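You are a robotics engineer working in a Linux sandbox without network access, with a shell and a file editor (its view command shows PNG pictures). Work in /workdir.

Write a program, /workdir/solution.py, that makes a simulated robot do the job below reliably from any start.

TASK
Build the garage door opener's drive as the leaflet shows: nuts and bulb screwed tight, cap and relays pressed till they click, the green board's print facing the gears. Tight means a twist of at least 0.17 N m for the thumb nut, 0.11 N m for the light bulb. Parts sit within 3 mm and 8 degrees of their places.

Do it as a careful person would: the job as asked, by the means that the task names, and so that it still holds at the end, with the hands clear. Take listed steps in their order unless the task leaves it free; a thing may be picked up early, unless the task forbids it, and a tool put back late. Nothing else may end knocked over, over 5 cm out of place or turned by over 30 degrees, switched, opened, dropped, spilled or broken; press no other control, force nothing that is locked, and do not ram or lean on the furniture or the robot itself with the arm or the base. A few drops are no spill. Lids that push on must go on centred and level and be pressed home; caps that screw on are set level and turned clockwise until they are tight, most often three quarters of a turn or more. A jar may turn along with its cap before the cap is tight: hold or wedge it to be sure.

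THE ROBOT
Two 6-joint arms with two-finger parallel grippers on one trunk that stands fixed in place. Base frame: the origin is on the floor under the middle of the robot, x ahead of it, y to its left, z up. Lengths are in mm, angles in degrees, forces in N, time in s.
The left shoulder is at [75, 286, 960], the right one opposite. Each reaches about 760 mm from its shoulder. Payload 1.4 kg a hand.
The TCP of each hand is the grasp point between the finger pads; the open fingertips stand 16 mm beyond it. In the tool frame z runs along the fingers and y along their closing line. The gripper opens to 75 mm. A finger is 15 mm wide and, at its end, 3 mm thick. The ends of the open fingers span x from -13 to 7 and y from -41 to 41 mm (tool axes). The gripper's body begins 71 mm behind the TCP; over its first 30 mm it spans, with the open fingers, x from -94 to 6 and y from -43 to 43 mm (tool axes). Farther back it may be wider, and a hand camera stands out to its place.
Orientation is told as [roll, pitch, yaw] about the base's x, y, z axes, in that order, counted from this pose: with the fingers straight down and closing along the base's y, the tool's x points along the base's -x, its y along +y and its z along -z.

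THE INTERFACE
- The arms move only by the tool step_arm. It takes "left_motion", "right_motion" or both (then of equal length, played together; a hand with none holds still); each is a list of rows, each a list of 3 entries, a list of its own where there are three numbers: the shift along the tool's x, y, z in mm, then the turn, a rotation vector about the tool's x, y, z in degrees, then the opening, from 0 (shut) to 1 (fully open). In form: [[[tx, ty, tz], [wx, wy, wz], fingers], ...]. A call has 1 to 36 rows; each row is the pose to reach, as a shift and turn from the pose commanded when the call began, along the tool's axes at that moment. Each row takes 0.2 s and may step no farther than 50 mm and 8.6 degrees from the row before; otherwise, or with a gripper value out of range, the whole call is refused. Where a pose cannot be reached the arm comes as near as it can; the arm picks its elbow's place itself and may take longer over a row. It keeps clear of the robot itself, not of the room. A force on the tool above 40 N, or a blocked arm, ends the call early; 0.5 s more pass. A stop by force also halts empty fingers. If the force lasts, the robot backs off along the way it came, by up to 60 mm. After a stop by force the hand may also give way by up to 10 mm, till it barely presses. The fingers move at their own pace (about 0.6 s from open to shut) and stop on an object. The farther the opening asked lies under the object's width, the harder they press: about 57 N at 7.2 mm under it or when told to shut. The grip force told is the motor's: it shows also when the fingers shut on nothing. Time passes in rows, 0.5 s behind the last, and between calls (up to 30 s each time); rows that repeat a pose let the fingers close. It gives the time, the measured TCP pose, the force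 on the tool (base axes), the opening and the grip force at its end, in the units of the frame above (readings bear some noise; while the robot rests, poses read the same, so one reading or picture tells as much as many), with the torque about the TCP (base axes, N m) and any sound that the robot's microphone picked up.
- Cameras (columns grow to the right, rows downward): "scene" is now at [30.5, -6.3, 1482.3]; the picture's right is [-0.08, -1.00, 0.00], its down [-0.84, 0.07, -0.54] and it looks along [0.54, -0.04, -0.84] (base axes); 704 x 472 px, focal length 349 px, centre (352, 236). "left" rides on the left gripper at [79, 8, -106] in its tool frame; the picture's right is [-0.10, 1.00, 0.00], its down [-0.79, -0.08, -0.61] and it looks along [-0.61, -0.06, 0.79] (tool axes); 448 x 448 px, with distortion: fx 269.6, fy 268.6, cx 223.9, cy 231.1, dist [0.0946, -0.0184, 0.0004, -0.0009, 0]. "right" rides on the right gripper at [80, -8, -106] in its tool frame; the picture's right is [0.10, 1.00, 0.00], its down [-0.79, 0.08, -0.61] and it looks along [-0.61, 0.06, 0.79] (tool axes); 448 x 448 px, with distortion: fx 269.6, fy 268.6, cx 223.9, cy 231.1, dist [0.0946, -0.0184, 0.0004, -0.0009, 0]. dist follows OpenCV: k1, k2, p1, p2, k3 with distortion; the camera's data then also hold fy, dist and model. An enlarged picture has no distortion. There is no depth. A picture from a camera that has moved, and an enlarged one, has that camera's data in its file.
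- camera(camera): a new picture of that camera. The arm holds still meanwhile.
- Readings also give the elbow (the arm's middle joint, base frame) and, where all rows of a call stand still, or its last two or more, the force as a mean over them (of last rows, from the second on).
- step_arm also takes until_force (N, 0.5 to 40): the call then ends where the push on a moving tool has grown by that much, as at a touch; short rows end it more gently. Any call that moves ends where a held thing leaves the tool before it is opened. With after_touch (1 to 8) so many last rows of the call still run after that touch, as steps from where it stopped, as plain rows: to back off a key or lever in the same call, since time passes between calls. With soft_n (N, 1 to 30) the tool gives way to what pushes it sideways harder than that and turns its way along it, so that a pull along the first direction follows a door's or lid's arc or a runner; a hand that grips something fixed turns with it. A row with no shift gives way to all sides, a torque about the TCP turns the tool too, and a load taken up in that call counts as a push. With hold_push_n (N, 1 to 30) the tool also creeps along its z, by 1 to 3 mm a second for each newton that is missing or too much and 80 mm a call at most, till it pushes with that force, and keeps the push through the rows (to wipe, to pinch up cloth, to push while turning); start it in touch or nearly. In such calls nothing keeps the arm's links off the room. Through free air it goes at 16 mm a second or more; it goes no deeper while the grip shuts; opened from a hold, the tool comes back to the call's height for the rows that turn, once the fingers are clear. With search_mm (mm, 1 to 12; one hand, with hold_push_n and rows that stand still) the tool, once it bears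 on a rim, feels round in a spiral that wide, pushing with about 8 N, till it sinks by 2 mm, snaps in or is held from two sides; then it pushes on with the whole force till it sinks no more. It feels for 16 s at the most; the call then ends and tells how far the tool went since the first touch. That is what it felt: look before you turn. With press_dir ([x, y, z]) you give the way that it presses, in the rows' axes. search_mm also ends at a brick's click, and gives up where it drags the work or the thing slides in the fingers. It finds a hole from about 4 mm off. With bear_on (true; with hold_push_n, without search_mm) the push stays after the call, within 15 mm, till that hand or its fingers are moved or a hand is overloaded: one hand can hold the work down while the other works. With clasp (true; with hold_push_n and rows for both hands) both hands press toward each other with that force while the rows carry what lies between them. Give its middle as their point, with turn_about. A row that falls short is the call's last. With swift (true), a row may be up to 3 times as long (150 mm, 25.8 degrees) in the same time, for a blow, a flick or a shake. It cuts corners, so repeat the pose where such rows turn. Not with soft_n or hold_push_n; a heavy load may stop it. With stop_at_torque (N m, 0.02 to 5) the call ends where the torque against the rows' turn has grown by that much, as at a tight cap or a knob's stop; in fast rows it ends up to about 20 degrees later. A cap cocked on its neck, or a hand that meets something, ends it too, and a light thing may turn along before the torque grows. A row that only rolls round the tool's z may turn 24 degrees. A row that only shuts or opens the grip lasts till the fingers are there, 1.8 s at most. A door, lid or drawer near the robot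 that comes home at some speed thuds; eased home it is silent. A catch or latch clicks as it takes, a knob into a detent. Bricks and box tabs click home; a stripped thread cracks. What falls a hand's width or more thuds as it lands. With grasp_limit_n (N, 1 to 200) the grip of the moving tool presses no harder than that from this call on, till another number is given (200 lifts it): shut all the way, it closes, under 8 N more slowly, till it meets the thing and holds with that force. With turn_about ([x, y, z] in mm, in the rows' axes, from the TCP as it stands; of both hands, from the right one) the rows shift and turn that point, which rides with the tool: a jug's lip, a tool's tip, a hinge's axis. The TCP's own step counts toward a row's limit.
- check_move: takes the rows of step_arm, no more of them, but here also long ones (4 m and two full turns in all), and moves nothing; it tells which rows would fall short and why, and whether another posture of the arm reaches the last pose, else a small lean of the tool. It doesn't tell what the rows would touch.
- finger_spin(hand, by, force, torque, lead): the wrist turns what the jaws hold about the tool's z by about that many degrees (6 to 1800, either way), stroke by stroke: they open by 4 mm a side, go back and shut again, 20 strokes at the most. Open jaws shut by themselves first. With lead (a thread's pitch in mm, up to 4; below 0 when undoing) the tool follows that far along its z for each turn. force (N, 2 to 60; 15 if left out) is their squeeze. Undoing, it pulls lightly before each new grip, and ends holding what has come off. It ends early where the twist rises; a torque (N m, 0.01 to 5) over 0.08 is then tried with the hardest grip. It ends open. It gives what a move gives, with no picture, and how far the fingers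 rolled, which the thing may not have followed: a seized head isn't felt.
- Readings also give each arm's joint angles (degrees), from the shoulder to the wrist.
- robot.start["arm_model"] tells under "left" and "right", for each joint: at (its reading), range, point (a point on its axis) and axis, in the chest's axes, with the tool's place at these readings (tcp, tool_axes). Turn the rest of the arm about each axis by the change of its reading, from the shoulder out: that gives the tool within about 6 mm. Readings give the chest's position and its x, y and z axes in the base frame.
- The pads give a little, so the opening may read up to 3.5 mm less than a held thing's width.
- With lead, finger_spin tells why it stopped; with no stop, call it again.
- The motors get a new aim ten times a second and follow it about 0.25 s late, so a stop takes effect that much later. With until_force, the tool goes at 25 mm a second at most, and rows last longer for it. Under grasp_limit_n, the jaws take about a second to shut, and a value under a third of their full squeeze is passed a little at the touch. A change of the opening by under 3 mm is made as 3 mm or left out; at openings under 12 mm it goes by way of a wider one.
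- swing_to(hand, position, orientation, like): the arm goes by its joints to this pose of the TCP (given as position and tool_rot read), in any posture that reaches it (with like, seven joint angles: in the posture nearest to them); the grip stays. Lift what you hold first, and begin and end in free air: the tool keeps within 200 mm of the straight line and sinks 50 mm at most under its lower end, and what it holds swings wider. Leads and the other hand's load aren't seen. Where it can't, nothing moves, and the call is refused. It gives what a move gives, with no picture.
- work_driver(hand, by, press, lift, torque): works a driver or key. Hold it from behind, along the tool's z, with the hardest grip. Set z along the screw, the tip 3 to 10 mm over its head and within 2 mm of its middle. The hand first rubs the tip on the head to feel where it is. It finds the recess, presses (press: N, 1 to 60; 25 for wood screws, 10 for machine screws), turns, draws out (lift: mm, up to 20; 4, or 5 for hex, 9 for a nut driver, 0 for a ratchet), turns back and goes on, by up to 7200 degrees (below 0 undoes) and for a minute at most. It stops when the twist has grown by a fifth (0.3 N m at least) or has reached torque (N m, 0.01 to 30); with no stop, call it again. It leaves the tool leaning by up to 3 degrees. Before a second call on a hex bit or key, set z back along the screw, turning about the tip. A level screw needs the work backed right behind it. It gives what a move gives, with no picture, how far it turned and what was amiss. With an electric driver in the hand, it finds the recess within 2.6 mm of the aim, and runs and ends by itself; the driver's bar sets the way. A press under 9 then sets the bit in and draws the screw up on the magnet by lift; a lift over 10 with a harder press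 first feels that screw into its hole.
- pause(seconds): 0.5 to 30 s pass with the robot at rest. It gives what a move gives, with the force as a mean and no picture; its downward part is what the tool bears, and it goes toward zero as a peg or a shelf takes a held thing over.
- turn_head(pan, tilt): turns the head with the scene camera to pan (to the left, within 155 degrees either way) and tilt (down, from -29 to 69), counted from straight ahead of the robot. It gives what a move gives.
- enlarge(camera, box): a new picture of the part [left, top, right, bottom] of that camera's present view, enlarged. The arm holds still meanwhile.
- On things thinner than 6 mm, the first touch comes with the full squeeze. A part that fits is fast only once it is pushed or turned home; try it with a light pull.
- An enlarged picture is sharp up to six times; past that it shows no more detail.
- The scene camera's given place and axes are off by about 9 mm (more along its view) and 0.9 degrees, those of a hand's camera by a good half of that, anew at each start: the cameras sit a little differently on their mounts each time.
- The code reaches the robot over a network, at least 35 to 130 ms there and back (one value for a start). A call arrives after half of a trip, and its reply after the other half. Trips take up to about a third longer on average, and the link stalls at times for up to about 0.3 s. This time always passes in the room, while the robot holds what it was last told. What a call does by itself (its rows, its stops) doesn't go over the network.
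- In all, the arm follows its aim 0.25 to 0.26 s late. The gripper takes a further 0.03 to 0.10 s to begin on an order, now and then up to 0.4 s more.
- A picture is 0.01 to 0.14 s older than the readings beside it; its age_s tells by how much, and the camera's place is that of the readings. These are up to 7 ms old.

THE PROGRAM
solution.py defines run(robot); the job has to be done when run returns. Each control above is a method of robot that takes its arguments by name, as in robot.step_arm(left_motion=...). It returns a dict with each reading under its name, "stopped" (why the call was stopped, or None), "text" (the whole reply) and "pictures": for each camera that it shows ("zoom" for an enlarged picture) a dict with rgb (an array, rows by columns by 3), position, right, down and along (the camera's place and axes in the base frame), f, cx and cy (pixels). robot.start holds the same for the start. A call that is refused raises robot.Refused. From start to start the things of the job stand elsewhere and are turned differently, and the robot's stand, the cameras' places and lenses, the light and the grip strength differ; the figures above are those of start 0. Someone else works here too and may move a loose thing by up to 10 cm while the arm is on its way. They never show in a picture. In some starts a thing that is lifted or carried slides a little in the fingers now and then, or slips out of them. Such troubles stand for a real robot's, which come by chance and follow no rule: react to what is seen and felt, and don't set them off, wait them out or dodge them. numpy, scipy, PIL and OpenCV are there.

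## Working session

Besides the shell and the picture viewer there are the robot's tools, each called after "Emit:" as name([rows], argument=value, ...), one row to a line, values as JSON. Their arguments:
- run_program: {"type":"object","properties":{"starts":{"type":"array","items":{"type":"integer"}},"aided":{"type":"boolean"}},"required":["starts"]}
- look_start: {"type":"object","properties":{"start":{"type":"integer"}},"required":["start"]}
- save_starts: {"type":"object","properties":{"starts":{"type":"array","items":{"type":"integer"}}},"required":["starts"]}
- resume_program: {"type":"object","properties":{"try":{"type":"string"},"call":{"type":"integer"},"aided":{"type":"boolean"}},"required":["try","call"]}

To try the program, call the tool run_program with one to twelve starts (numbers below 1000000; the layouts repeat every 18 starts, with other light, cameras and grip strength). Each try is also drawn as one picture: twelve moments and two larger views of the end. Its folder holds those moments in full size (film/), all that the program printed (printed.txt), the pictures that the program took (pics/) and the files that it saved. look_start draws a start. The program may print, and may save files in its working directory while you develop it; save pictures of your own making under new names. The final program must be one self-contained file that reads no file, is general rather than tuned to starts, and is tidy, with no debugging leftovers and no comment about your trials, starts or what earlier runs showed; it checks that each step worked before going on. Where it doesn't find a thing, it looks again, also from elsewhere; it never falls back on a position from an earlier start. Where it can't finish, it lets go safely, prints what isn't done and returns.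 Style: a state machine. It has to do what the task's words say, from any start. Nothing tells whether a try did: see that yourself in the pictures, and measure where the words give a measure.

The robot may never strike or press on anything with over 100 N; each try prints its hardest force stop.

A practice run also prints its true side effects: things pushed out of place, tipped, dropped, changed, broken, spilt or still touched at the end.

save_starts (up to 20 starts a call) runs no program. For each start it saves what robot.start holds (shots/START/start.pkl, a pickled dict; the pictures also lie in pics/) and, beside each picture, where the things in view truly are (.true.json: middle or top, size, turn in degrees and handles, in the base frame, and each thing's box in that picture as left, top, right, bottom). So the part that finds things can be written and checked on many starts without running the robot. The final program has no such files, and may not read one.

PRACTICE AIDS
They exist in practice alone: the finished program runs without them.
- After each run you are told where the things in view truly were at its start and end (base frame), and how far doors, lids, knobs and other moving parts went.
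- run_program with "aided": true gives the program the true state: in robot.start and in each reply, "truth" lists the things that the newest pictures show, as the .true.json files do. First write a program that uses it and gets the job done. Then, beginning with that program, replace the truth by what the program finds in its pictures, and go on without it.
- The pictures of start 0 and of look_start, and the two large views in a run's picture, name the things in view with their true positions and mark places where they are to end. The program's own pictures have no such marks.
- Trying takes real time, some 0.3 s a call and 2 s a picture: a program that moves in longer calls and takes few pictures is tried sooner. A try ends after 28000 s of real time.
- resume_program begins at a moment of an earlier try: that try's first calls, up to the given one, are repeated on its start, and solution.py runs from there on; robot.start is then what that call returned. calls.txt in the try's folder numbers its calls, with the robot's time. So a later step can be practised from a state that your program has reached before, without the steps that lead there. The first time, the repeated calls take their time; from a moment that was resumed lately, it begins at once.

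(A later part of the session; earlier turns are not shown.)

```bash
cd /workdir; cat src/h_plan.py
```

```text
# ---------------------------------------------------------------------------------------------
# Planning: which hand takes a part how, whether it must change hands, and the ways between
# ---------------------------------------------------------------------------------------------
NEVER = 1e3
HOVER = 65.0          # over a part before it is taken
ABOVE_ENTRY = 22.0    # over the place where a part enters its seat
ROOMY = 20.0          # the clearance wanted on the way
HANDOVER_COST = 12.0


def slack_cost(slack):
    return np.where(slack < 2.5, NEVER, np.maximum(0, 16 - slack) ** 2 / 18)


def clearance_cost(clearance, least=-2.0):
    return np.where(clearance < least, NEVER, np.maximum(0, 8 - clearance) ** 2 / 8 + 20 * np.maximum(0, 1 - clearance))


def load_spheres(kind, X):
    """Small spheres on the skin of a part whose pose in the hand is X."""
    points = apply(X, kind.skin[::3])
    return np.c_[points, np.ones(len(points))]


class Grips:
    """All the ways to hold a kind of part. G holds the tool's poses in the part's frame, by family and spin.
    A family that comes at the part askew has a square one as its parent, and a move by which the part squares
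    itself in the fingers."""
    SKEWS = [(0, 0), (0, -16), (0, 16), (-16, 0), (16, 0)]
    ON_GLOBE = [(0, tilt) for tilt in (0, -12, 12, -24, 24, -36, 36)]

    def __init__(self, kind):
        families = []
        for (azimuth, width, at, cost), lean in itertools.product(kind.grips, [*range(-170, 181, 10), 35, 45]):
            globe, parent = kind is BULB and width > 40, len(families)
            for twist, tilt in self.ON_GLOBE if globe else self.SKEWS[:3 if kind.round else 5 if width > 15 else 1]:
                R = turns(2, azimuth + twist) @ turns(0, tilt) @ aim(0, lean)
                G = pose(R, at * EZ if np.isscalar(at) else at) @ pose(at=-GRIP_POINT)
                askew = bool(twist or tilt) and not globe
                spheres = hand_spheres(width + 3 + 6 * askew)
                if (kind.shape.distance(apply(G, spheres[:, :3])) - spheres[:, 3]).min() > 0.2:
                    squaring = inv(families[parent][0] if askew else G) @ G
                    families.append((G, width + 4 * askew, cost + 10 * askew + abs(tilt) / 15, lean, parent, squaring))
                elif len(families) == parent:
                    break
        G, self.width, self.cost, self.lean, self.parent, self.squaring = map(np.array, zip(*families))
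        self.G, self.square = kind.spins @ G[:, None], self.parent == np.arange(len(G))

    def spheres(self):
        """The half open hand in the part's frame, for each square family and spin: centres and radii."""
        hands = np.array([hand_spheres(width + 7, margin=22) for width in self.width[self.square]])
        return np.array([apply(G, hand[:, :3]) for G, hand in zip(self.G[self.square], hands)]), hands[:, None, :, 3]

    def takeover(self, held, width):
        """By family and spin, the cost of gripping the part beside a hand that has it already."""
        mine, (centres, radii), costs = hand_spheres(width + 3), self.spheres, np.full(self.G.shape[:2], NEVER)
        gaps = (scipy.spatial.distance.cdist(apply(held, mine[:, :3]), centres.reshape(-1, 3)) - mine[:, 3:]).min(0)
        costs[self.square] = clearance_cost((gaps.reshape(centres.shape[:3]) - radii).min(2) - 2, -1.0)
        return costs

    def takeovers(self):
        """All takeovers from one square family to another: both families, the cost, and how the second tool stands
        to the first."""
        parents = np.flatnonzero(self.square)
        costs = np.array([self.takeover(self.G[k, 0], self.width[k]) for k in parents])
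        row, second, spin = some = np.nonzero(costs < NEVER)
        return parents[row], second, costs[some], inv(self.G[parents[row], 0]) @ self.G[second, spin]


grips_of = functools.lru_cache(None)(Grips)


def pose_costs(world, hand, poses, spheres, lifts, skip=None):
    """What it costs to bring the tool down to each pose from so much higher up."""
    flat = poses.reshape(-1, 4, 4)
    cost = np.zeros(len(flat))
    for lift in {0, max(lifts)}:
        live = cost < NEVER
        cost[live] = np.maximum(cost[live], slack_cost(hand.linkage.slack(hand.joints(shifted(flat[live], lift * EZ)))))
    clearance = np.full(len(flat), 99.0)
    for lift in lifts:
        live = (cost < NEVER) & (clearance > -2)
        if live.any():
            here = world.clearance(shifted(flat[live], lift * EZ), spheres, skip, 8)
            clearance[live] = np.minimum(clearance[live], here)
    return (cost + clearance_cost(clearance)).reshape(poses.shape[:-2])


def seating(world, hand, step, G, width):
    """For tool poses in the part's frame: the cost of seating the part so, and how short it is let go. The fingers
    may come nearer to things at the end than on the way down."""
    poses, spheres = (world.seat(step) @ G).reshape(-1, 4, 4), hand_spheres(width + 6, width, margin=5)
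    heights = np.array([0, 2, 4, 6, 8, 10, 12, 20, 32, step.entry + ABOVE_ENTRY])
    shorts = heights[:1 if step.click else 5]
    reach = slack_cost(np.min([hand.linkage.slack(hand.joints(shifted(poses, h * EZ))) for h in heights[[0, -1]]], 0))
    room = np.full((len(heights), len(poses)), 99.0)
    for k in np.roll(np.arange(len(heights)), 1 - len(shorts)):
        live = (reach < NEVER) & (room[len(shorts) - 1:].min(0) > -2)
        if live.any():
            room[k, live] = world.clearance(shifted(poses[live], heights[k] * EZ), spheres, enough=8)
    room = np.minimum.accumulate(room[::-1])[::-1]
    costs = clearance_cost(room[:len(shorts)]) + 8 * np.maximum(0, 3 - room[2:len(shorts) + 2]) + 1.2 * shorts[:, None]
    lean, lever = angle(G[..., :3, 2], -EZ), norm((G @ np.r_[GRIP_POINT, 1])[..., :2])
    unsteady = (lean / 35) ** 2 + (G[..., 2, 0] > 0.1) + 8 * (width < 5) + 2.5 * np.maximum(0, lever - 24)
    return (reach + costs.min(0)).reshape(lean.shape) + unsteady, shorts[costs.argmin(0)].reshape(lean.shape)


def family_costs(world, hand, step):
    """For each family of grips, the least cost of seating the part with it. A grip that would barely do is dear,
    since no grip comes out just as planned."""
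    grips = grips_of(step.kind)
    costs = np.full(len(grips.G), NEVER)
    for width in set(grips.width):
        some = (grips.width == width) & (abs(grips.lean) <= 80) & grips.square
        if some.any():
            costs[some] = seating(world, hand, step, grips.G[some], width)[0].min(1)
    return (costs + np.clip(1.5 * (costs - 15), 0, 30))[grips.parent] + grips.cost


MEETINGS = np.array([pose(aim(bearing, lean, roll), (x, y, 990)) @ pose(at=-GRIP_POINT)
                     for x, y in ((400, 0), (470, 0), (380, 90), (380, -90))
                     for bearing in range(-120, 121, 20) for lean in range(-10, 111, 20)
                     for roll in range(-100, 101, 20)])
Handover = collections.namedtuple('Handover', 'cost giving family G width')


def slack_from(hand, poses, back):
    """The least slack of an arm at each pose, and so far back from it along the tool."""
    slack = hand.linkage.slack(hand.joints(poses))
    live = slack > 3
    slack[live] = np.minimum(slack[live], hand.linkage.slack(hand.joints(poses[live] @ pose(at=-back * EZ))))
    return slack


def meetings_of(giver):
    """The poses in which a hand can offer a part, and their costs."""
    slack = slack_from(giver, MEETINGS, 50)
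    return MEETINGS[slack > 6], slack_cost(slack[slack > 6])


def crossings(grips, giver, taker):
    """For each two families, the least cost of a takeover from the first to the second that both arms can make."""
    first, second, costs, across = grips.takeovers
    least = np.full((len(grips.G),) * 2, NEVER)
    meetings, giving = meetings_of(giver)
    for meeting in np.random.default_rng(0).permutation(meetings[giving < 3])[:150]:
        some = np.flatnonzero(costs < least[first, second] - 2)
        some = some[slack_from(taker, meeting @ across[some], HOVER) > 10]
        np.minimum.at(least, (first[some], second[some]), costs[some])
    return least[grips.parent]


def plan_handover(kind, giver, taker, held, width, worth):
    """Where the giver, whose pose in the part's frame is held, offers the part, and how the taker grips it.
    The worth of each family of grips is what it costs the taker to go on with it."""
    grips, best = grips_of(kind), Handover(NEVER, *[None] * 4)
    meetings, giving = meetings_of(giver)
    options = grips.takeover(held, width) + worth[:, None]
    for family, spin in zip(*np.unravel_index(np.argsort(options, None)[:150], options.shape)):
        cost, G = options[family, spin], grips.G[family, spin]
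        if cost >= best.cost:
            break
        taking = meetings @ inv(held) @ G
        upward = taking[:, 2, 2] + meetings[:, 2, 2] + 1
        costs = cost + giving + slack_cost(slack_from(taker, taking, HOVER) - 3) + upward
        if costs.min() < best.cost:
            best = Handover(costs.min(), meetings[np.argmin(costs)], family, G, grips.width[family])
    return best


Pick = collections.namedtuple('Pick', 'cost hand family G width gap')
NO_PICK = Pick(NEVER, *[None] * 5)


class Plan:
    """What each hand can do toward one step."""

    def __init__(self, world, hands, step):
        self.world, self.hands, self.step, self.grips = world, hands, step, grips_of(step.kind)
        self.seating = {hand: family_costs(world, hand, step) for hand in hands}
        self.tries = {hand: np.zeros(len(self.grips.G)) for hand in hands}

    def other(self, hand):
        return self.hands[self.hands[0] is hand]

    def alike(self, family):
        grips = self.grips
        return (abs(grips.lean - grips.lean[family]) < 15) & (grips.width == grips.width[family])

    def count_try(self, hand, family):
        """Makes grips like this one dearer to take."""
        self.tries[hand] += self.alike(family)

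    def disappoint(self, hand, family):
        """Takes in that a grip which promised to seat the part does not."""
        if self.seating[hand][family] < NEVER:
            self.seating[hand] += 25 * self.alike(self.grips.parent[family])[self.grips.parent]

    def crossings(self):
        return {hand: crossings(self.grips, hand, self.other(hand)) for hand in self.hands}

    def worth(self):
        """By hand and family, the cost of getting the part seated, changing hands as often as need be."""
        worth = self.seating
        for _ in range(6):
            onward = {hand: (self.crossings[hand] + worth[self.other(hand)]).min(1) for hand in self.hands}
            worth = {hand: np.minimum(self.seating[hand], self.grips.cost + HANDOVER_COST + onward[hand])
                     for hand in self.hands}
        return worth

    def handover(self, giver, held, width):
        taker = self.other(giver)
        return plan_handover(self.step.kind, giver, taker, held, width, self.worth()[taker] + 7 * self.tries[taker])

    def picks(self, hand, thing, near):
        """For each family, the best way for this hand to take the part; where room is short, with the fingers
        opened less, or less far down."""
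        grips, best = self.grips, {}
        for width, (room, back, cost) in itertools.product(set(grips.width), ((14, 0, 0), (8, 0, 1.5), (6, 3, 6))):
            families, gap = np.flatnonzero(grips.width == width), min(max(width + room, 16), FULLY_OPEN)
            G = grips.G[families] @ pose(at=-back * EZ)
            poses = thing.X @ G
            costs = pose_costs(self.world, hand, poses, hand_spheres(gap), (0, 25, HOVER), thing) + cost
            costs += (angle(poses[..., :3, 2], -EZ) / 45) ** 2 + 4 * self.tries[hand][families, None]
            costs += 0 if near is None else norm(difference(poses, near)[..., 3:]) / 15
            for family, row, ways in zip(families, costs, G):
                if row.min() < best.get(family, NO_PICK).cost:
                    best[family] = Pick(row.min(), hand, family, ways[np.argmin(row)], width, gap)
        return list(best.values())

    def pick(self, thing, hands, near=None):
        """The best way to take a part, all told. If a tool pose is given, grips that lie near it are preferred."""
        options = [option for hand in hands for option in self.picks(hand, thing, near)]
        direct = [option._replace(cost=option.cost + self.seating[option.hand][option.family]) for option in options]
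        best = min(direct + [NO_PICK], key=lambda option: option.cost)
        if best.cost > HANDOVER_COST + 6:
            worth = self.worth()
            for option in sorted(options, key=lambda option: option.cost + worth[option.hand][option.family])[:10]:
                cost = option.cost + self.grips.cost[option.family] + HANDOVER_COST
                if cost < best.cost:
                    cost += self.handover(option.hand, option.G, option.width).cost
                    best = min(best, option._replace(cost=cost), key=lambda option: option.cost)
        return best


def viewpoint(world, hand, thing, earlier):
    """The cost and the tool's pose of a close look at a part's side and face, unlike the earlier views."""
    kind, middle = thing.kind, thing.middle
    outward, size = heading(middle - hand.linkage.base), max(kind.height, kind.width)
    turn, lean, far = np.array(list(itertools.product(range(-90, 91, 15), range(0, 61, 10), (0, 30, 70)))).T
    poses = pose(aim(outward + turn, lean), middle) @ pose(at=-np.outer(45 + size / 2 + far, EZ) - 42 * EX)
    eyes = (poses @ hand.mount)[:, :3, 3]
    costs = pose_costs(world, hand, poses, hand_spheres(FULLY_OPEN) + (0, 0, 0, 8), (0, 20)) + far / 25 + abs(turn) / 90
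    costs += 25 * (abs(unit(eyes - middle) @ thing.X[:3, :3] @ kind.face) - 0.7) ** 2
    for view in earlier:
        costs += np.maximum(0, 40 - angle(eyes - middle, view.T[:3, 3] - middle)) / 3
    skin, others = apply(thing.X, kind.skin[::4]), world.things(thing)
    others = [(other.shape, inv(other.X)) for other in others if other.distance(middle[None], 0)[0] < 120]
    best = np.argsort(costs)[:60]
    for k in best:
        hidden = [shape.hides(apply(back, skin), apply(back, eyes[k]), -1.0) for shape, back in others]
        costs[k] += 12 * np.any(hidden, 0).mean()
    k = best[np.argmin(costs[best])]
    return costs[k], poses[k]


def lookouts(world, hands):
    """Hands with tool poses from which their cameras overlook the trays and the chassis, from several sides."""
    lean, far = np.array(list(itertools.product(range(0, 51, 10), (190, 160, 130)))).T
    spheres = hand_spheres(FULLY_OPEN) + (0, 0, 0, ROOMY)
    for turns_tried, hand in itertools.product(((-45, 45), (0,)), hands):
        for thing, turn in itertools.product((world.trays[hand.side], world.chassis), turns_tried):
            R = aim(heading(thing.middle - hand.linkage.base) + turn, lean)
            poses = pose(R, thing.X[:3, 3]) @ pose(at=np.outer(far, (0.33, 0, -0.94)) - 50 * EX)
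            costs = pose_costs(world, hand, poses, spheres, (0,)) + lean / 10 - far / 30
            if costs.min() < NEVER / 2:
                yield hand, poses[np.argmin(costs)]


def resting_place(world, hand):
    """The tool's pose that puts the held part down on a free spot of a tray, as steadily as can be."""
    kind = hand.held.kind
    grid = [(x, y, TRAY_TOP) for x in range(-75, 76, 25) for y in range(-75, 76, 25)]
    spots = np.concatenate([apply(tray.X, grid) for tray in world.trays.values()])
    rings = [np.c_[radius * AROUND + 6 * EZ, np.zeros(8)] for radius in range(5, 66, 10)]
    room = np.cumprod([world.clearance(pose(at=spots), ring) > 5 for ring in rings], 0).sum(0)
    crowding = 3 * np.maximum(0, max(kind.width, kind.height) / 20 + 3 - room)
    crowding += abs(norm(spots - hand.linkage.base) - 480) / 30
    R = aim(*np.array(list(itertools.product(range(-90, 91, 30), range(-30, 81, 5), range(-45, 46, 15)))).T)
    X = pose(R) @ hand.held.X
    ups = np.concatenate([(rest @ kind.spins[:, :3, :3])[:, 2] for rest in kind.rests])
    unsteady = np.arccos(np.minimum((X[:, 2, :3] @ ups.T).max(1), 1)) / DEG / 2 + 2 * (R[:, 2, 2] - X[:, 2, 2])
    foot = np.c_[apply(X, kind.middle[None])[:, 0, :2], apply(X, kind.skin)[..., 2].min(1)]
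    best = np.argsort(crowding)[:4]
    poses = pose(R, spots[best, None] - foot)
    costs = pose_costs(world, hand, poses, hand_spheres(hand.gap + 10), (1, HOVER)) + unsteady + crowding[best, None]
    if costs.min() >= NEVER:
        raise Trouble('there is no place to put the part down')
    return poses.reshape(-1, 4, 4)[np.argmin(costs)]


Stroke = collections.namedtuple('Stroke', 'cost hand G width gap angles')


def plan_stroke(world, hands, step):
    """The hand and grip with which a part can be turned farthest, and the part's angles through a stroke. Where
    room is short, the fingers open less and come nearer to things."""
    grips, best = grips_of(step.kind), Stroke(NEVER, *[None] * 5)
    width, pitch = grips.width[0], 360 / len(step.kind.spins)
    families = np.flatnonzero(grips.square & (grips.width == width) & (grips.cost < 2) & (abs(grips.lean) <= 60))
    poses = shifted(world.seat(step), EZ) @ grips.G[families]
    for hand, (room, most, extra) in itertools.product(hands, ((10, 4, 0), (8, 6, 2.5), (6, 12, 5), (6, 50, 8))):
        free = pose_costs(world, hand, poses, hand_spheres(width + room + 1), (0, step.rest + ABOVE_ENTRY)) < most
        for family, row in zip(families, free):
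            for first in np.flatnonzero(row & ~np.roll(row, 1)):
                count = min(np.argmin(np.roll(row, -first)), 10)
                cost = grips.cost[family] + abs(grips.lean[family]) / 12 + extra - count + 4 * (count < 4)
                if count > 2 and cost < best.cost:
                    angles = pitch * (first + np.linspace(count - 1, 0, 2 * count))
                    best = Stroke(cost, hand, grips.G[family, 0], width, width + room, angles)
    if best.cost >= NEVER:
        raise Trouble('no hand can turn the part')
    return best


def plan_push(world, hands, part):
    """The hand and the tool's pose that have the shut fingers' tips on top of a part."""
    R = aim(*np.array(list(itertools.product(range(-90, 91, 15), range(0, 41, 5)))).T)
    poses = pose(R, part.middle + part.kind.middle) @ pose(at=-FINGERTIP)
    spheres = hand_spheres(0, margin=10)
    costs = [pose_costs(world, hand, poses, spheres, (0, ABOVE_ENTRY), part) for hand in hands] + 20 * R[:, 2, 2]
    side, best = np.unravel_index(np.argmin(costs), costs.shape)
    if costs[side, best] > NEVER / 2:
        raise Trouble('no hand can press the part')
    return hands[side], poses[best]


def route(world, hand, T, bystander):
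    """Postures that take the hand, and what it holds, up, across and down to a pose, clear of everything."""
    spheres = np.r_[hand.spheres(), load_spheres(hand.held.kind, hand.held.X)] if hand.held else hand.spheres()
    theirs = bystander.spheres()

    def room(path):
        poses = hand.calibration.tool(path)
        points = apply(poses, spheres[:, :3]).reshape(-1, 3)
        gaps = (scipy.spatial.distance.cdist(points, apply(bystander.tool, theirs[:, :3])) - theirs[:, 3]).min(1)
        gaps -= np.tile(spheres[:, 3], len(poses))
        return min(world.clearance(poses, spheres, enough=ROOMY).min(), gaps.min(), ROOMY)

    def climbs(end):
        """Ways up from one end, leaning out where the arm is short. One is roomy if it is no tighter than that end."""
        inward, foot = unit((hand.linkage.base - end[:3, 3]) * (1, 1, 0)), hand.joints(end[None])
        yield 0, ROOMY, foot
        for rise in (20, 45, 90, 150):
            top = shifted(end, np.clip(world.table + 120 + rise - end[2, 3], rise / 5, rise) * EZ)
            tops = np.array([nudged(top, k * np.r_[7 * inward, 2.5 * cross(EZ, inward)]) for k in range(18)])
            path = hand.line(tops[np.argmax(hand.linkage.slack(hand.joints(tops)) > 0)], end)
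            if hand.linkage.slack(path[-1]) > 0 and np.isfinite(path).all():
                yield rise, ROOMY if room(path) > room(foot) - 2 else room(path), np.r_[foot, path]

    if not np.isfinite(hand.joints(T)).all():
        raise Trouble(f'the {hand.side} arm cannot reach that far')
    best, best_room = None, 4.0
    for up, down in sorted(itertools.product(climbs(hand.tool), climbs(T)), key=lambda ways: ways[0][0] + ways[1][0]):
        if min(up[1], down[1]) > best_room:
            across = np.linspace(up[2][-1], down[2][-1], 60)
            least = min(up[1], down[1], room(across))
            if least > best_room:
                best, best_room = np.r_[up[2], across, down[2][::-1]], least
    if best is None:
        raise Trouble(f'the {hand.side} hand finds no free way')
    return best
```

```bash
cd /workdir; cat src/f_world.py; cat dev/opts.py dev/prog.py dev/stub.py; sed -n 1,60p dev/ld.py
```

```text
# ---------------------------------------------------------------------------------------------
# The bench as the scene camera shows it
# ---------------------------------------------------------------------------------------------
GREYS = ('light', 'dark')
ALONG_BENCH = spread((15, 15, 0.02), (0.005, 0.005, 3))
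AROUND = np.array([level(bearing) for bearing in range(0, 360, 45)])


class Trouble(Exception):
    """A step did not work out as it should."""


class Thing:
    def __init__(self, shape, X, kind=None):
        self.shape, self.X, self.kind = shape, X, kind
        skin = np.concatenate(list(shape.hulls()))
        self.bounds = np.array([skin.min(0) - 3, skin.max(0) + 3])

    @property
    def middle(self):
        return apply(self.X, self.bounds.mean(0))

    def distance(self, points, beyond):
        """The points' distances, worked out exactly only where they may be under beyond."""
        local = apply(inv(self.X), points)
        found = np.maximum(self.bounds[0] - local, local - self.bounds[1]).max(1)
        near = np.flatnonzero(found < beyond)
        for batch in np.array_split(near, len(near) // 4000 + 1):
            found[batch] = self.shape.distance(local[batch])
        return found


def levelled(X, z):
    """A pose set upright on the level z."""
    return pose(turns(2, heading(X[:3, 0])), (X[0, 3], X[1, 3], z))


def zoom_box(uv, size):
    """The box of a picture's shape and within it that holds these pixels."""
    width = np.clip((np.ptp(uv, axis=0) / size).max(), 1 / 6, 1) * size
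    low = np.clip((uv.min(0) + uv.max(0) - width) / 2, 0, size - width)
    return [int(round(value)) for value in np.r_[low, low + width]]


class World:
    HEAD_POSES = [(0, 57), (8, 52), (-8, 62)]
    BENCH = ((330, -480), (700, 480))
    ZONES = dict(left=((290, -20), (740, 620)), right=((290, -620), (770, 30)))

    def __init__(self, robot):
        self.robot = robot
        self.table = 740.0
        self.chassis = self.leaflet = self.camera = self.wood = None
        self.correction = np.eye(4)
        self.trays, self.holders, self.placed, self.clutter, self.loose = {}, {}, {}, [], []
        self.views, self.changes, self.mistakes = [], [], []

    def fixtures(self):
        things = [self.chassis, self.leaflet, *self.trays.values(), *self.holders.values(), *self.clutter,
                  *self.placed.values()]
        return [thing for thing in things if thing]

    def things(self, skip=None):
        return [thing for thing in self.fixtures() + self.loose if thing is not skip]

    def seat(self, step):
        return self.chassis.X @ step.seat

    def in_the_way(self, view, point, skip=None):
        """The things that may hide what is around a point, as shapes with poses."""
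        line = point - np.outer(np.arange(0, 200, 20), unit(point - view.T[:3, 3]))
        return [(thing.shape, thing.X) for thing in self.things(skip)
                if thing not in [*self.trays.values(), *self.clutter] and thing.distance(line, 0).min() < 60]

    def clearance(self, poses, spheres, skip=None, enough=20):
        """For each pose, how far the spheres that ride on it stay from everything."""
        points = apply(poses, spheres[:, :3]).reshape(-1, 3)
        radii = np.tile(spheres[:, 3], len(poses))
        found = points[:, 2] - self.table
        for thing in self.things(skip):
            found = np.minimum(found, thing.distance(points, radii + enough))
        return (found - radii).reshape(len(poses), len(spheres)).min(1)

    # The scene camera

    def turn_head(self, pan, tilt):
        self.robot.turn_head(pan=pan, tilt=tilt)
        self.camera = View(self.robot.camera(camera='scene')['pictures']['scene'])
        self.correction = np.eye(4)

    def look(self, points):
        """An enlarged picture that holds these points."""
        uv = self.camera.project(apply(inv(self.correction), points))
        box = zoom_box(uv, np.array(self.camera.free.shape[::-1]))
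        view = View(self.robot.enlarge(camera='scene', box=box)['pictures']['zoom'], wood=self.wood)
        view.T = self.correction @ view.T
        return view

    def look_at(self, point, radius):
        return self.look(point + radius * np.r_[np.eye(3), -np.eye(3)])

    def look_over(self, low, high):
        return self.look(np.array(list(itertools.product(*zip(low, high), (self.table, self.table + 90)))))

    # The fixtures

    def find_chassis(self, overview):
        grey = overview.colours()
        ground = overview.on_level(overview.pixels(), self.table + 20)
        grey = (grey['light'] | grey['dark']) & (abs(ground[..., 0] - 490) < 170) & (abs(ground[..., 1]) < 380)
        for _, uv in peaks(grey, 200 * overview.scale(np.array([500, 0, self.table])), 3):
            at = overview.on_level(uv, self.table + 20) - 20 * EZ
            view = self.look_at(at + 20 * EZ, 165)
            poses = [pose(R, at) for R in turns(2, np.arange(0, 360, 8))]
            match = search(CHASSIS, poses, view, spread(25, (2, 2, 6)), 60 * view.scale(at))[0]
            if match.score > 0.4:
                return self.refit_chassis(match.X, self.look_at_chassis(match.X), spread(15, 3))
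        return None

    def look_at_chassis(self, X):
        return self.look(apply(X, list(itertools.product((-135, 135), (-95, 95), (0, 80)))))

    def refit_chassis(self, X, view, stiffness=ALONG_BENCH, others=()):
        others = [*others, *((thing.shape, thing.X) for thing in self.placed.values())]
        match = search(CHASSIS, [X], view, stiffness, 12, others)[0]
        match = fit(CHASSIS, match.X, [view], match.X, stiffness, (5, 3, 3), others)
        debug('chassis', match.score, match.count, difference(match.X, X))
        return match.X if match.score > 0.5 else None

    def follow_chassis(self):
        """Makes sure of where the chassis stands, and moves what is built into it along."""
        X = self.refit_chassis(self.chassis.X, self.look_at_chassis(self.chassis.X))
        if X is None:
            X = self.find_chassis(self.look_over(*self.BENCH))
            X = X if X is None else self.refit_chassis(levelled(X, self.table), self.look_at_chassis(X))
        if X is None:
            raise Trouble('the chassis is not to be seen')
        move = levelled(X, self.table) @ inv(self.chassis.X)
        if self.moved(X) > 1.5:
            for thing in (self.chassis, *self.placed.values()):
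                thing.X = move @ thing.X

    def moved(self, X):
        """How far the chassis, if it is seen at X, has moved."""
        return norm(difference(levelled(X, self.table), self.chassis.X) * (1, 1, 1, 2, 2, 2))

    def level_on(self, X):
        """Sets the camera's pose right, given that the chassis, seen at X, stands level."""
        self.table = X[2, 3]
        self.chassis = Thing(CHASSIS, levelled(X, self.table))
        self.correction = self.chassis.X @ inv(X) @ self.correction

    def find_leaflet(self):
        view = self.look(np.array([(660, -490, self.table), (660, 490, self.table), (950, 0, self.table + 290)]))
        poses = [pose(turns(2, yaw) @ LEAFLET_LEAN, (730, y, self.table))
                 for yaw in (-96, -92, -88, -84, -80) for y in range(-200, 201, 80)]
        stiffness = spread((40, 40, 3), (3, 3, 5))
        match = search(LEAFLET, poses, view, stiffness, 45, best=6)[0]
        match = polished(LEAFLET, match, view, stiffness, 10 * AROUND)
        self.leaflet = Thing(LEAFLET, match.X) if match.score > 0.4 else None

    def find_tray(self, side, view):
        whole = tray_shape(side)
        outward = EY if side == 'left' else -EY
        poses = [pose(turns(2, yaw), self.chassis.X[:3, 3] + ahead * EX + aside * outward)
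                 for yaw in np.arange(-99, -80, 3) for ahead in (-45, 45) for aside in (260, 350)]
        others, stiffness = [(CHASSIS, self.chassis.X)], spread((20, 20, 0.5), (0.05, 0.05, 3))
        match = search(whole, poses, view, stiffness, 55 * view.scale(poses[0][:3, 3]), others)[0]
        view = self.look(apply(match.X, list(itertools.product((-125, 125), (-135, 135), (0, 30)))))
        match = search(whole, [match.X], view, stiffness, 15, others)[0]
        match = polished(whole, match, view, stiffness, 6 * AROUND, others)
        match = fit(whole, match.X, [view], match.X, spread((5, 5, 2), (0.1, 0.1, 1)), (3, 3), others)
        if match.score > 0.3:
            X = levelled(match.X, match.X[2, 3])
            self.trays[side] = Thing(tray_shape(side, holders=False), X)
            self.holders[side] = Thing(tray_shape(side, slab=False), X)
        return match.score > 0.3

    def bulky(self, view, mask):
        """Those patches of a mask that are far larger than any part."""
        size = int(70 * view.scale_on_level(self.table))
        discs = [cv2.getStructuringElement(cv2.MORPH_ELLIPSE, (size + more, size + more)) for more in (0, size // 6)]
        closed = cv2.morphologyEx(np.uint8(mask), cv2.MORPH_CLOSE, np.ones((3, 3)))
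        return cv2.dilate(cv2.erode(closed, discs[0]), discs[1]) > 0

    def find_clutter(self):
        """Takes each bulky, coloured thing beside the trays for a heap to keep clear of."""
        view = self.look_over((300, -800), (700, 800))
        colours, ground = view.colours(), view.on_level(view.pixels(), self.table)
        mask = colours['red'] | colours['green'] | ((view.tones()[..., :2] - self.wood).sum(2) < -0.75)
        mask = cv2.morphologyEx(np.uint8(mask & ~self.covered(view)), cv2.MORPH_CLOSE, np.ones((5, 5)))
        mask &= (ground[..., 0] > 280) & (ground[..., 0] < 850)
        labels = cv2.connectedComponents(cv2.morphologyEx(mask, cv2.MORPH_OPEN, np.ones((7, 7))))[1]
        for label in set(labels[self.bulky(view, mask)]) - {0}:
            low, high = np.percentile(ground[labels == label][:, :2], (0.5, 99.5), 0)
            heap = Shape(20)
            for inset, height in (((0, 45), 70), ((45, 0), 70), (28, 160)):
                heap.box((*low + inset, 0), (*high - inset, height), 0)
            self.clutter.append(Thing(heap, pose(at=self.table * EZ)))

    def find_fixtures(self):
        overview = self.look_over(*self.BENCH)
        self.wood = overview.wood = np.median(overview.tones()[..., :2], (0, 1))
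        X = self.find_chassis(overview)
        if X is None:
            return False
        self.level_on(X)
        self.find_leaflet()
        self.trays, self.holders, self.clutter = {}, {}, []
        self.find_clutter()
        return all([self.find_tray(side, self.look_over(*zone)) for side, zone in self.ZONES.items()])

    # The loose parts

    def rested(self, kind, X, eye):
        """The pose slid along the line of sight until the part rests on something."""
        ray = unit(apply(X, kind.middle) - eye)
        slides = np.outer(np.arange(-60, 90, 0.75), ray)
        points = (apply(X, kind.skin) + slides[:, None]).reshape(-1, 3)
        gap = points[:, 2] - self.table
        for thing in (self.chassis, *self.trays.values()):
            gap = np.minimum(gap, thing.distance(points, 1))
        return shifted(X, slides[np.argmax(gap.reshape(len(slides), -1).min(1) < 0)])

    def review(self, afresh):
        """Looks the bench over, notes what has changed, and forgets the parts that lay there."""
        before, self.views = self.views, [self.look_over(*zone) for zone in self.ZONES.values()]
        changes = []
        for side, old, new in zip(self.ZONES, before, self.views):
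            change = new.tones() - old.tones()
            change = cv2.medianBlur(np.uint8(norm(change - np.median(change, (0, 1))) > 0.13), 3)
            changes.append((new, change))
            for thing in list(self.loose):
                inside = new.silhouette(thing.shape, thing.X) > 0
                if inside.any() and change[inside].mean() > 0.3:
                    debug('gone', thing.kind.name, change[inside].mean())
                    self.loose.remove(thing)
            tray, still = self.trays[side], spread((20, 20, 0.01), (0.01, 0.01, 5))
            then, now = (fit(tray.shape, tray.X, [view], tray.X, still) for view in (old, new))
            if now.score < 0.7 * then.score or norm(difference(now.X, then.X)) > 1.5:
                debug('tray moved', side, now.score, then.score, difference(now.X, then.X))
                self.find_tray(side, new)
        self.changes = changes if afresh else self.changes + changes

    def forget(self, part):
        """Drops a part that was not as it seemed, and trusts such a sighting less from now on."""
        self.mistakes.append((part.kind, part.middle))
        self.loose.remove(part)

    def changed(self, view):
        """Where a picture shows places that have looked different of late."""
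        ground = view.on_level(view.pixels(), self.table + 20)
        return sum((old.sample(change, ground) for old, change in self.changes), 0 * view.free) > 0

    def covered(self, view, kind=None):
        """Where a picture shows the leaflet, clutter or a known part; for grey kinds, the unchanged chassis too."""
        things = set(self.things()) - {self.chassis, *self.trays.values(), *self.holders.values()}
        known = sum((view.silhouette(thing.shape, thing.X, 2) for thing in things), 0 * view.free) > 0
        if kind and kind.colour not in GREYS:
            return known
        return known | (view.silhouette(CHASSIS, self.chassis.X, 2) > 0) & ~self.changed(view)

    def bare_wood(self, view):
        """The hue of the bare bench in a picture."""
        ground = view.on_level(view.pixels(), self.table)
        bare = (abs(ground[..., 0] - 520) < 260) & (abs(ground[..., 1]) < 650) & (view.free > 0)
        bare &= sum(view.silhouette(thing.shape, thing.X, 6) for thing in self.things()) == 0
        return np.median(view.tones()[bare, :2], 0) if bare.sum() > 500 else self.wood

    @staticmethod
    def judge(kind, match, view, colour, covered):
        """How well a fit agrees with the picture's edges and colours."""
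        inside = view.silhouette(kind.shape, match.X)
        rim = cv2.dilate(inside, np.ones((9, 9), np.uint8)) > cv2.dilate(inside, np.ones((3, 3), np.uint8))
        inside, colour = inside > 0, colour if kind.colour not in GREYS else colour & ~covered
        if not (inside.any() and rim.any()):
            return 0.0
        return match.score + 0.5 * (min(colour[inside].mean(), 0.8) - colour[rim].mean()) - 0.2 * covered[inside].mean()

    def identify(self, kind, view, middle):
        """The best pose for a part of this kind that shows near a point, and its merit."""
        others, eye, covered = self.in_the_way(view, middle), view.T[:3, 3], self.covered(view, kind)
        colour = view.colours()[kind.colour]
        reach = (8 + 0.4 * max(kind.height, kind.width)) * view.scale(middle)
        found = []
        for orientations, tilt, bonus in ((kind.rests, 0.1, 0.07), (kind.leans, 8, 0)):
            poses = [self.rested(kind, kind.at(R, middle), eye) for R in orientations]
            for match in kind.sightings(poses, view, spread(6, (tilt, tilt, 10)), reach, others):
                found.append((self.judge(kind, match, view, colour, covered) + bonus, match.X))
        merit, X = max(found, key=lambda entry: entry[0])
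        X = self.rested(kind, max(kind.ways(X), key=lambda way: way[2, 2]), eye)
        for seat in [self.seat(step) for step in STEPS if step.kind is kind and step not in self.placed]:
            seen, seated = view.project(apply(np.array([X, seat]), [kind.middle])[:, 0])
            if norm(seen - seated) < 8 * view.scale(middle):
                X = kind.at(X[:3, :3], apply(seat, kind.middle))
        mistaken = sum(other is kind and norm(at - apply(X, kind.middle)) < 15 for other, at in self.mistakes)
        return merit - 0.2 * mistaken, X

    def unexplained(self, view):
        """Masks of the colours and of the changes on the bench, without whatever is far larger than a part."""
        masks = dict(view.colours(), changed=self.changed(view))
        ground = view.on_level(view.pixels(), self.table + 20)[..., :2]
        zones = [np.all((ground > low) & (ground < np.add(high, (60, 0))), 2) for low, high in self.ZONES.values()]
        bulky = self.bulky(view, (masks['light'] | masks['dark'] | masks['blue']) & ~masks['changed'])
        inside = np.any(zones, 0) & ~bulky & (view.free > 0)
        return {name: mask & inside for name, mask in masks.items()}

    def seeds(self, kind, views, masks):
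        """Points where a part of this kind may be: by a change, by its colour, and tall ones by their edges."""
        by_change, by_colour, by_edges = [], [], []
        for view, mask in zip(views, masks):
            covered, scale = self.covered(view, kind), view.scale_on_level(self.table + 40)
            size = np.sqrt(kind.width * max(kind.height, kind.width / 3)) * scale
            height = self.table + TRAY_TOP + min(kind.height, kind.width) / 2
            for seeds, patch in ((by_change, mask['changed']), (by_colour, mask[kind.colour])):
                seeds += [(density, view.on_level(uv, height)) for density, uv in peaks(patch & ~covered, size, 6)]
            if kind.height > 60:
                grid = np.array(list(itertools.product(range(335, 770, 90), range(-585, 620, 90), [self.table])))
                poses = pose(at=grid[view.shows(view.project(grid))])
                for score, X in roughly(kind.shape, poses, view, 50 * scale):
                    if covered[view.silhouette(kind.shape, X) > 0].mean() < 0.7:
                        by_edges.append((score, apply(X, kind.middle)))
        by_change, by_colour, by_edges = ([point for _, point in sorted(seeds, key=lambda seed: -seed[0])]
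                                          for seeds in (by_change, by_colour, by_edges))
        return by_colour[:2] + by_change[:3] + by_edges[:2] + by_colour[2:] + by_edges[2:4]

    def find_parts(self, wanted, views, look_at, least=0.6):
        """Looks for so many parts of each kind in these pictures, and more closely by the given means."""
        masks, close = [self.unexplained(view) for view in views], []
        for kind in KINDS:
            for _ in range(wanted[kind]):
                found = []
                for point in self.seeds(kind, views, masks):
                    view = next((v for v in close if v.shows(v.project(point[None]), 65 * v.scale(point))[0]), None)
                    if view is None:
                        view = look_at(point, 60)
                        close.append(view)
                    found.append(self.identify(kind, view, point))
                    if found[-1][0] > 0.9:
                        break
                merit, X = max(found, key=lambda entry: entry[0], default=(0, None))
                debug_found(kind, found)
                if merit > least:
                    self.loose.append(Thing(kind.shape, X, kind))
def OPTS(s): return dict(only=None,limit=12000,troubles=10)
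import collections,scipy.spatial.distance,itertools,enum,functools,numpy as np,cv2,glob,pickle,time,os
np.set_printoptions(precision=2,suppress=True,linewidth=200)
for _f in sorted(glob.glob('/workdir/src/[a-y]_*.py')): exec(compile(open(_f).read(),_f,'exec'))
exec(compile(open('/workdir/dev/dbg.py').read(),'/workdir/dev/dbg.py','exec'))
import sys,os,glob
sys.path.insert(0,'/workdir/dev')
from prog import *
def run(robot):
    s=int(os.getcwd().split('start')[-1].split('_')[0]); resume=None; only=None
    if robot.start['clock']>1:
        for d in sorted(glob.glob(f'/workdir/runs/*_start{s}')):
            if not os.path.exists(d+'/calls.txt'): continue
            for l in open(d+'/calls.txt'):
                w=l.split()
                if len(w)>2 and w[0].isdigit() and abs(float(w[1])-robot.start['clock'])<.06 and os.path.exists(f'{d}/st/{w[0]}.pkl') and not resume: resume=f'{d}/st/{w[0]}.pkl'
        print('resume',resume); assert resume
    exec(open('/workdir/dev/opts.py').read(),globals())
    dev_run(robot,resume=resume,**OPTS(s))
import os,sys
os.makedirs('/tmp/w',exist_ok=True); sys.path.insert(0,'/workdir/dev'); os.chdir('/tmp/w')
from prog import *
from mont import mont
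class _R:
    start=None; Refused=RuntimeError
def state(run,call):
    job,st=load_state(Counted(_R()),f'/workdir/runs/{run}/st/{call}.pkl'); return job
def dbgp(run,n): return pickle.load(open(f'/workdir/runs/{run}/dbg/{n:03d}.pkl','rb'))
import builtins,json
from PIL import Image
def pic_of(run,n,steady=False):
    r=f'/workdir/runs/{run}'; d=dbgp(run,n); calls=[int(l.split()[0]) for l in open(r+'/calls.txt') if 'enlarge' in l]; P=sorted(glob.glob(r+'/pics/*_zoom.png'),key=lambda p:int(os.path.basename(p).split('_')[0]))
    f=dict(zip(calls[::-1],P[::-1]))[d['pic']]; p=json.load(open(f[:-4]+'.json')); p['rgb']=np.array(Image.open(f).convert('RGB')); v=View(p,steady); v.T=d['T']; return d,v
def crop(v,P,mm,size=350,gamma=1.0,items=()):
    uv=v.project(P[None])[0]; r=mm*v.scale(P); k=size/(2*r)
    M=np.array([[k,0,-(uv[0]-r)*k],[0,k,-(uv[1]-r)*k]]); im=np.uint8(255*(cv2.warpAffine(v.rgb,M,(size,size),flags=cv2.INTER_CUBIC)/255)**gamma)
    for sh,X in items:
        for u in seen_edges(sh,X,v,most=5000)[1]: cv2.circle(im,tuple(np.rint((M@np.r_[u,1])*8).astype(int)),6,(255,0,255),-1,cv2.LINE_AA,3)
    return im
def sheet(ims,cols,f='/tmp/m.png'):
    ims=list(ims)+[0*ims[0]]*(-len(ims)%cols); cv2.imwrite(f,np.vstack([np.hstack(ims[i:i+cols]) for i in range(0,len(ims),cols)])[...,::-1])
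def label(im,t): cv2.putText(im,t,(3,14),0,.45,(255,255,0),1); return im
print=builtins.print
RUNS={0: '014_start18', 1: '014_start19', 2: '014_start20', 3: '017_start21', 4: '017_start22', 5: '017_start23', 6: '014_start24', 7: '017_start25', 8: '017_start26', 9: '014_start27', 10: '014_start28', 11: '017_start29', 12: '014_start30', 13: '017_start31', 14: '017_start32', 15: '014_start33', 16: '017_start34', 17: '017_start35'}
def states(run): return sorted(int(os.path.basename(f)[:-4]) for f in glob.glob(f'/workdir/runs/{run}/st/*.pkl'))
def raw(run,call,steady=False):
    r=f'/workdir/runs/{run}'; calls=[int(l.split()[0]) for l in open(r+'/calls.txt') if 'enlarge' in l]; P=sorted(glob.glob(r+'/pics/*_zoom.png'),key=lambda p:int(os.path.basename(p).split('_')[0]))
    f=dict(zip(calls[::-1],P[::-1]))[call]; p=json.load(open(f[:-4]+'.json')); p['rgb']=np.array(Image.open(f).convert('RGB')); return View(p,steady)
```

```bash
cd /workdir; ls runs | tail -14; cat dev/lc.sh; cat runs/027_start96/printed.txt; grep -n "stop_at_torque" runs/027_start96/calls.txt | tail -60 | cut -c1-220
```

```text
026_start84
026_start86
027_start100
027_start104
027_start73
027_start74
027_start75
027_start76
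027_start80
027_start85
027_start88
027_start90
027_start96
027_start99
#!/bin/bash
# lc.sh run fromcall tocall : compact log excerpt by call number
grep -vE 'TEXT stops so far: [0-9]*(, the hardest at [0-9]+ N)?$' /workdir/runs/$1/log.txt | awk -v a=$2 -v b=$3 '/^[A-Z_]+ .*call=/{split($(NF-1),x,"=");c=x[2]+0} c>=a&&c<=b' | sed -E 's/ cpu=.*//; s/^([A-Z_]+) .* t=[0-9]+ call=/\1@/; s/ entry [0-9.]+//; s/(bearings . [0-9.]+ [0-9]+) \[([^ ]+ [^ ]+ [^ ]+).*/\1 [\2]/; s/ \[0.00 0.00 0.00\]//; s/^ +//; s/^(stroke [0-9.]+ \[[^]]*\]).*/\1/; s/TEXT stops so far[^\/]*\/ //; s/; the commanded pose.*//' | cut -c1-130 | awk '/^[A-Z_]+@/{printf "\n%s ",$0;next}{printf "| %s ",$0}'; echo
second thumb nut: the part is no longer where it was
second thumb nut: the fingers did not close on the part
second thumb nut: the fingers did not close on the part
second thumb nut: the fingers did not close on the part
second thumb nut: the fingers did not close on the part
second thumb nut: the part has not screwed home
second thumb nut: the fingers did not close on the part
second thumb nut: the part has not screwed home
second thumb nut: the fingers did not close on the part
second thumb nut: the part has not screwed home
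second thumb nut: the part has not screwed home
not done: second thumb nut, sprocket, cap, board, capacitor, first relay, second relay, bulb
```

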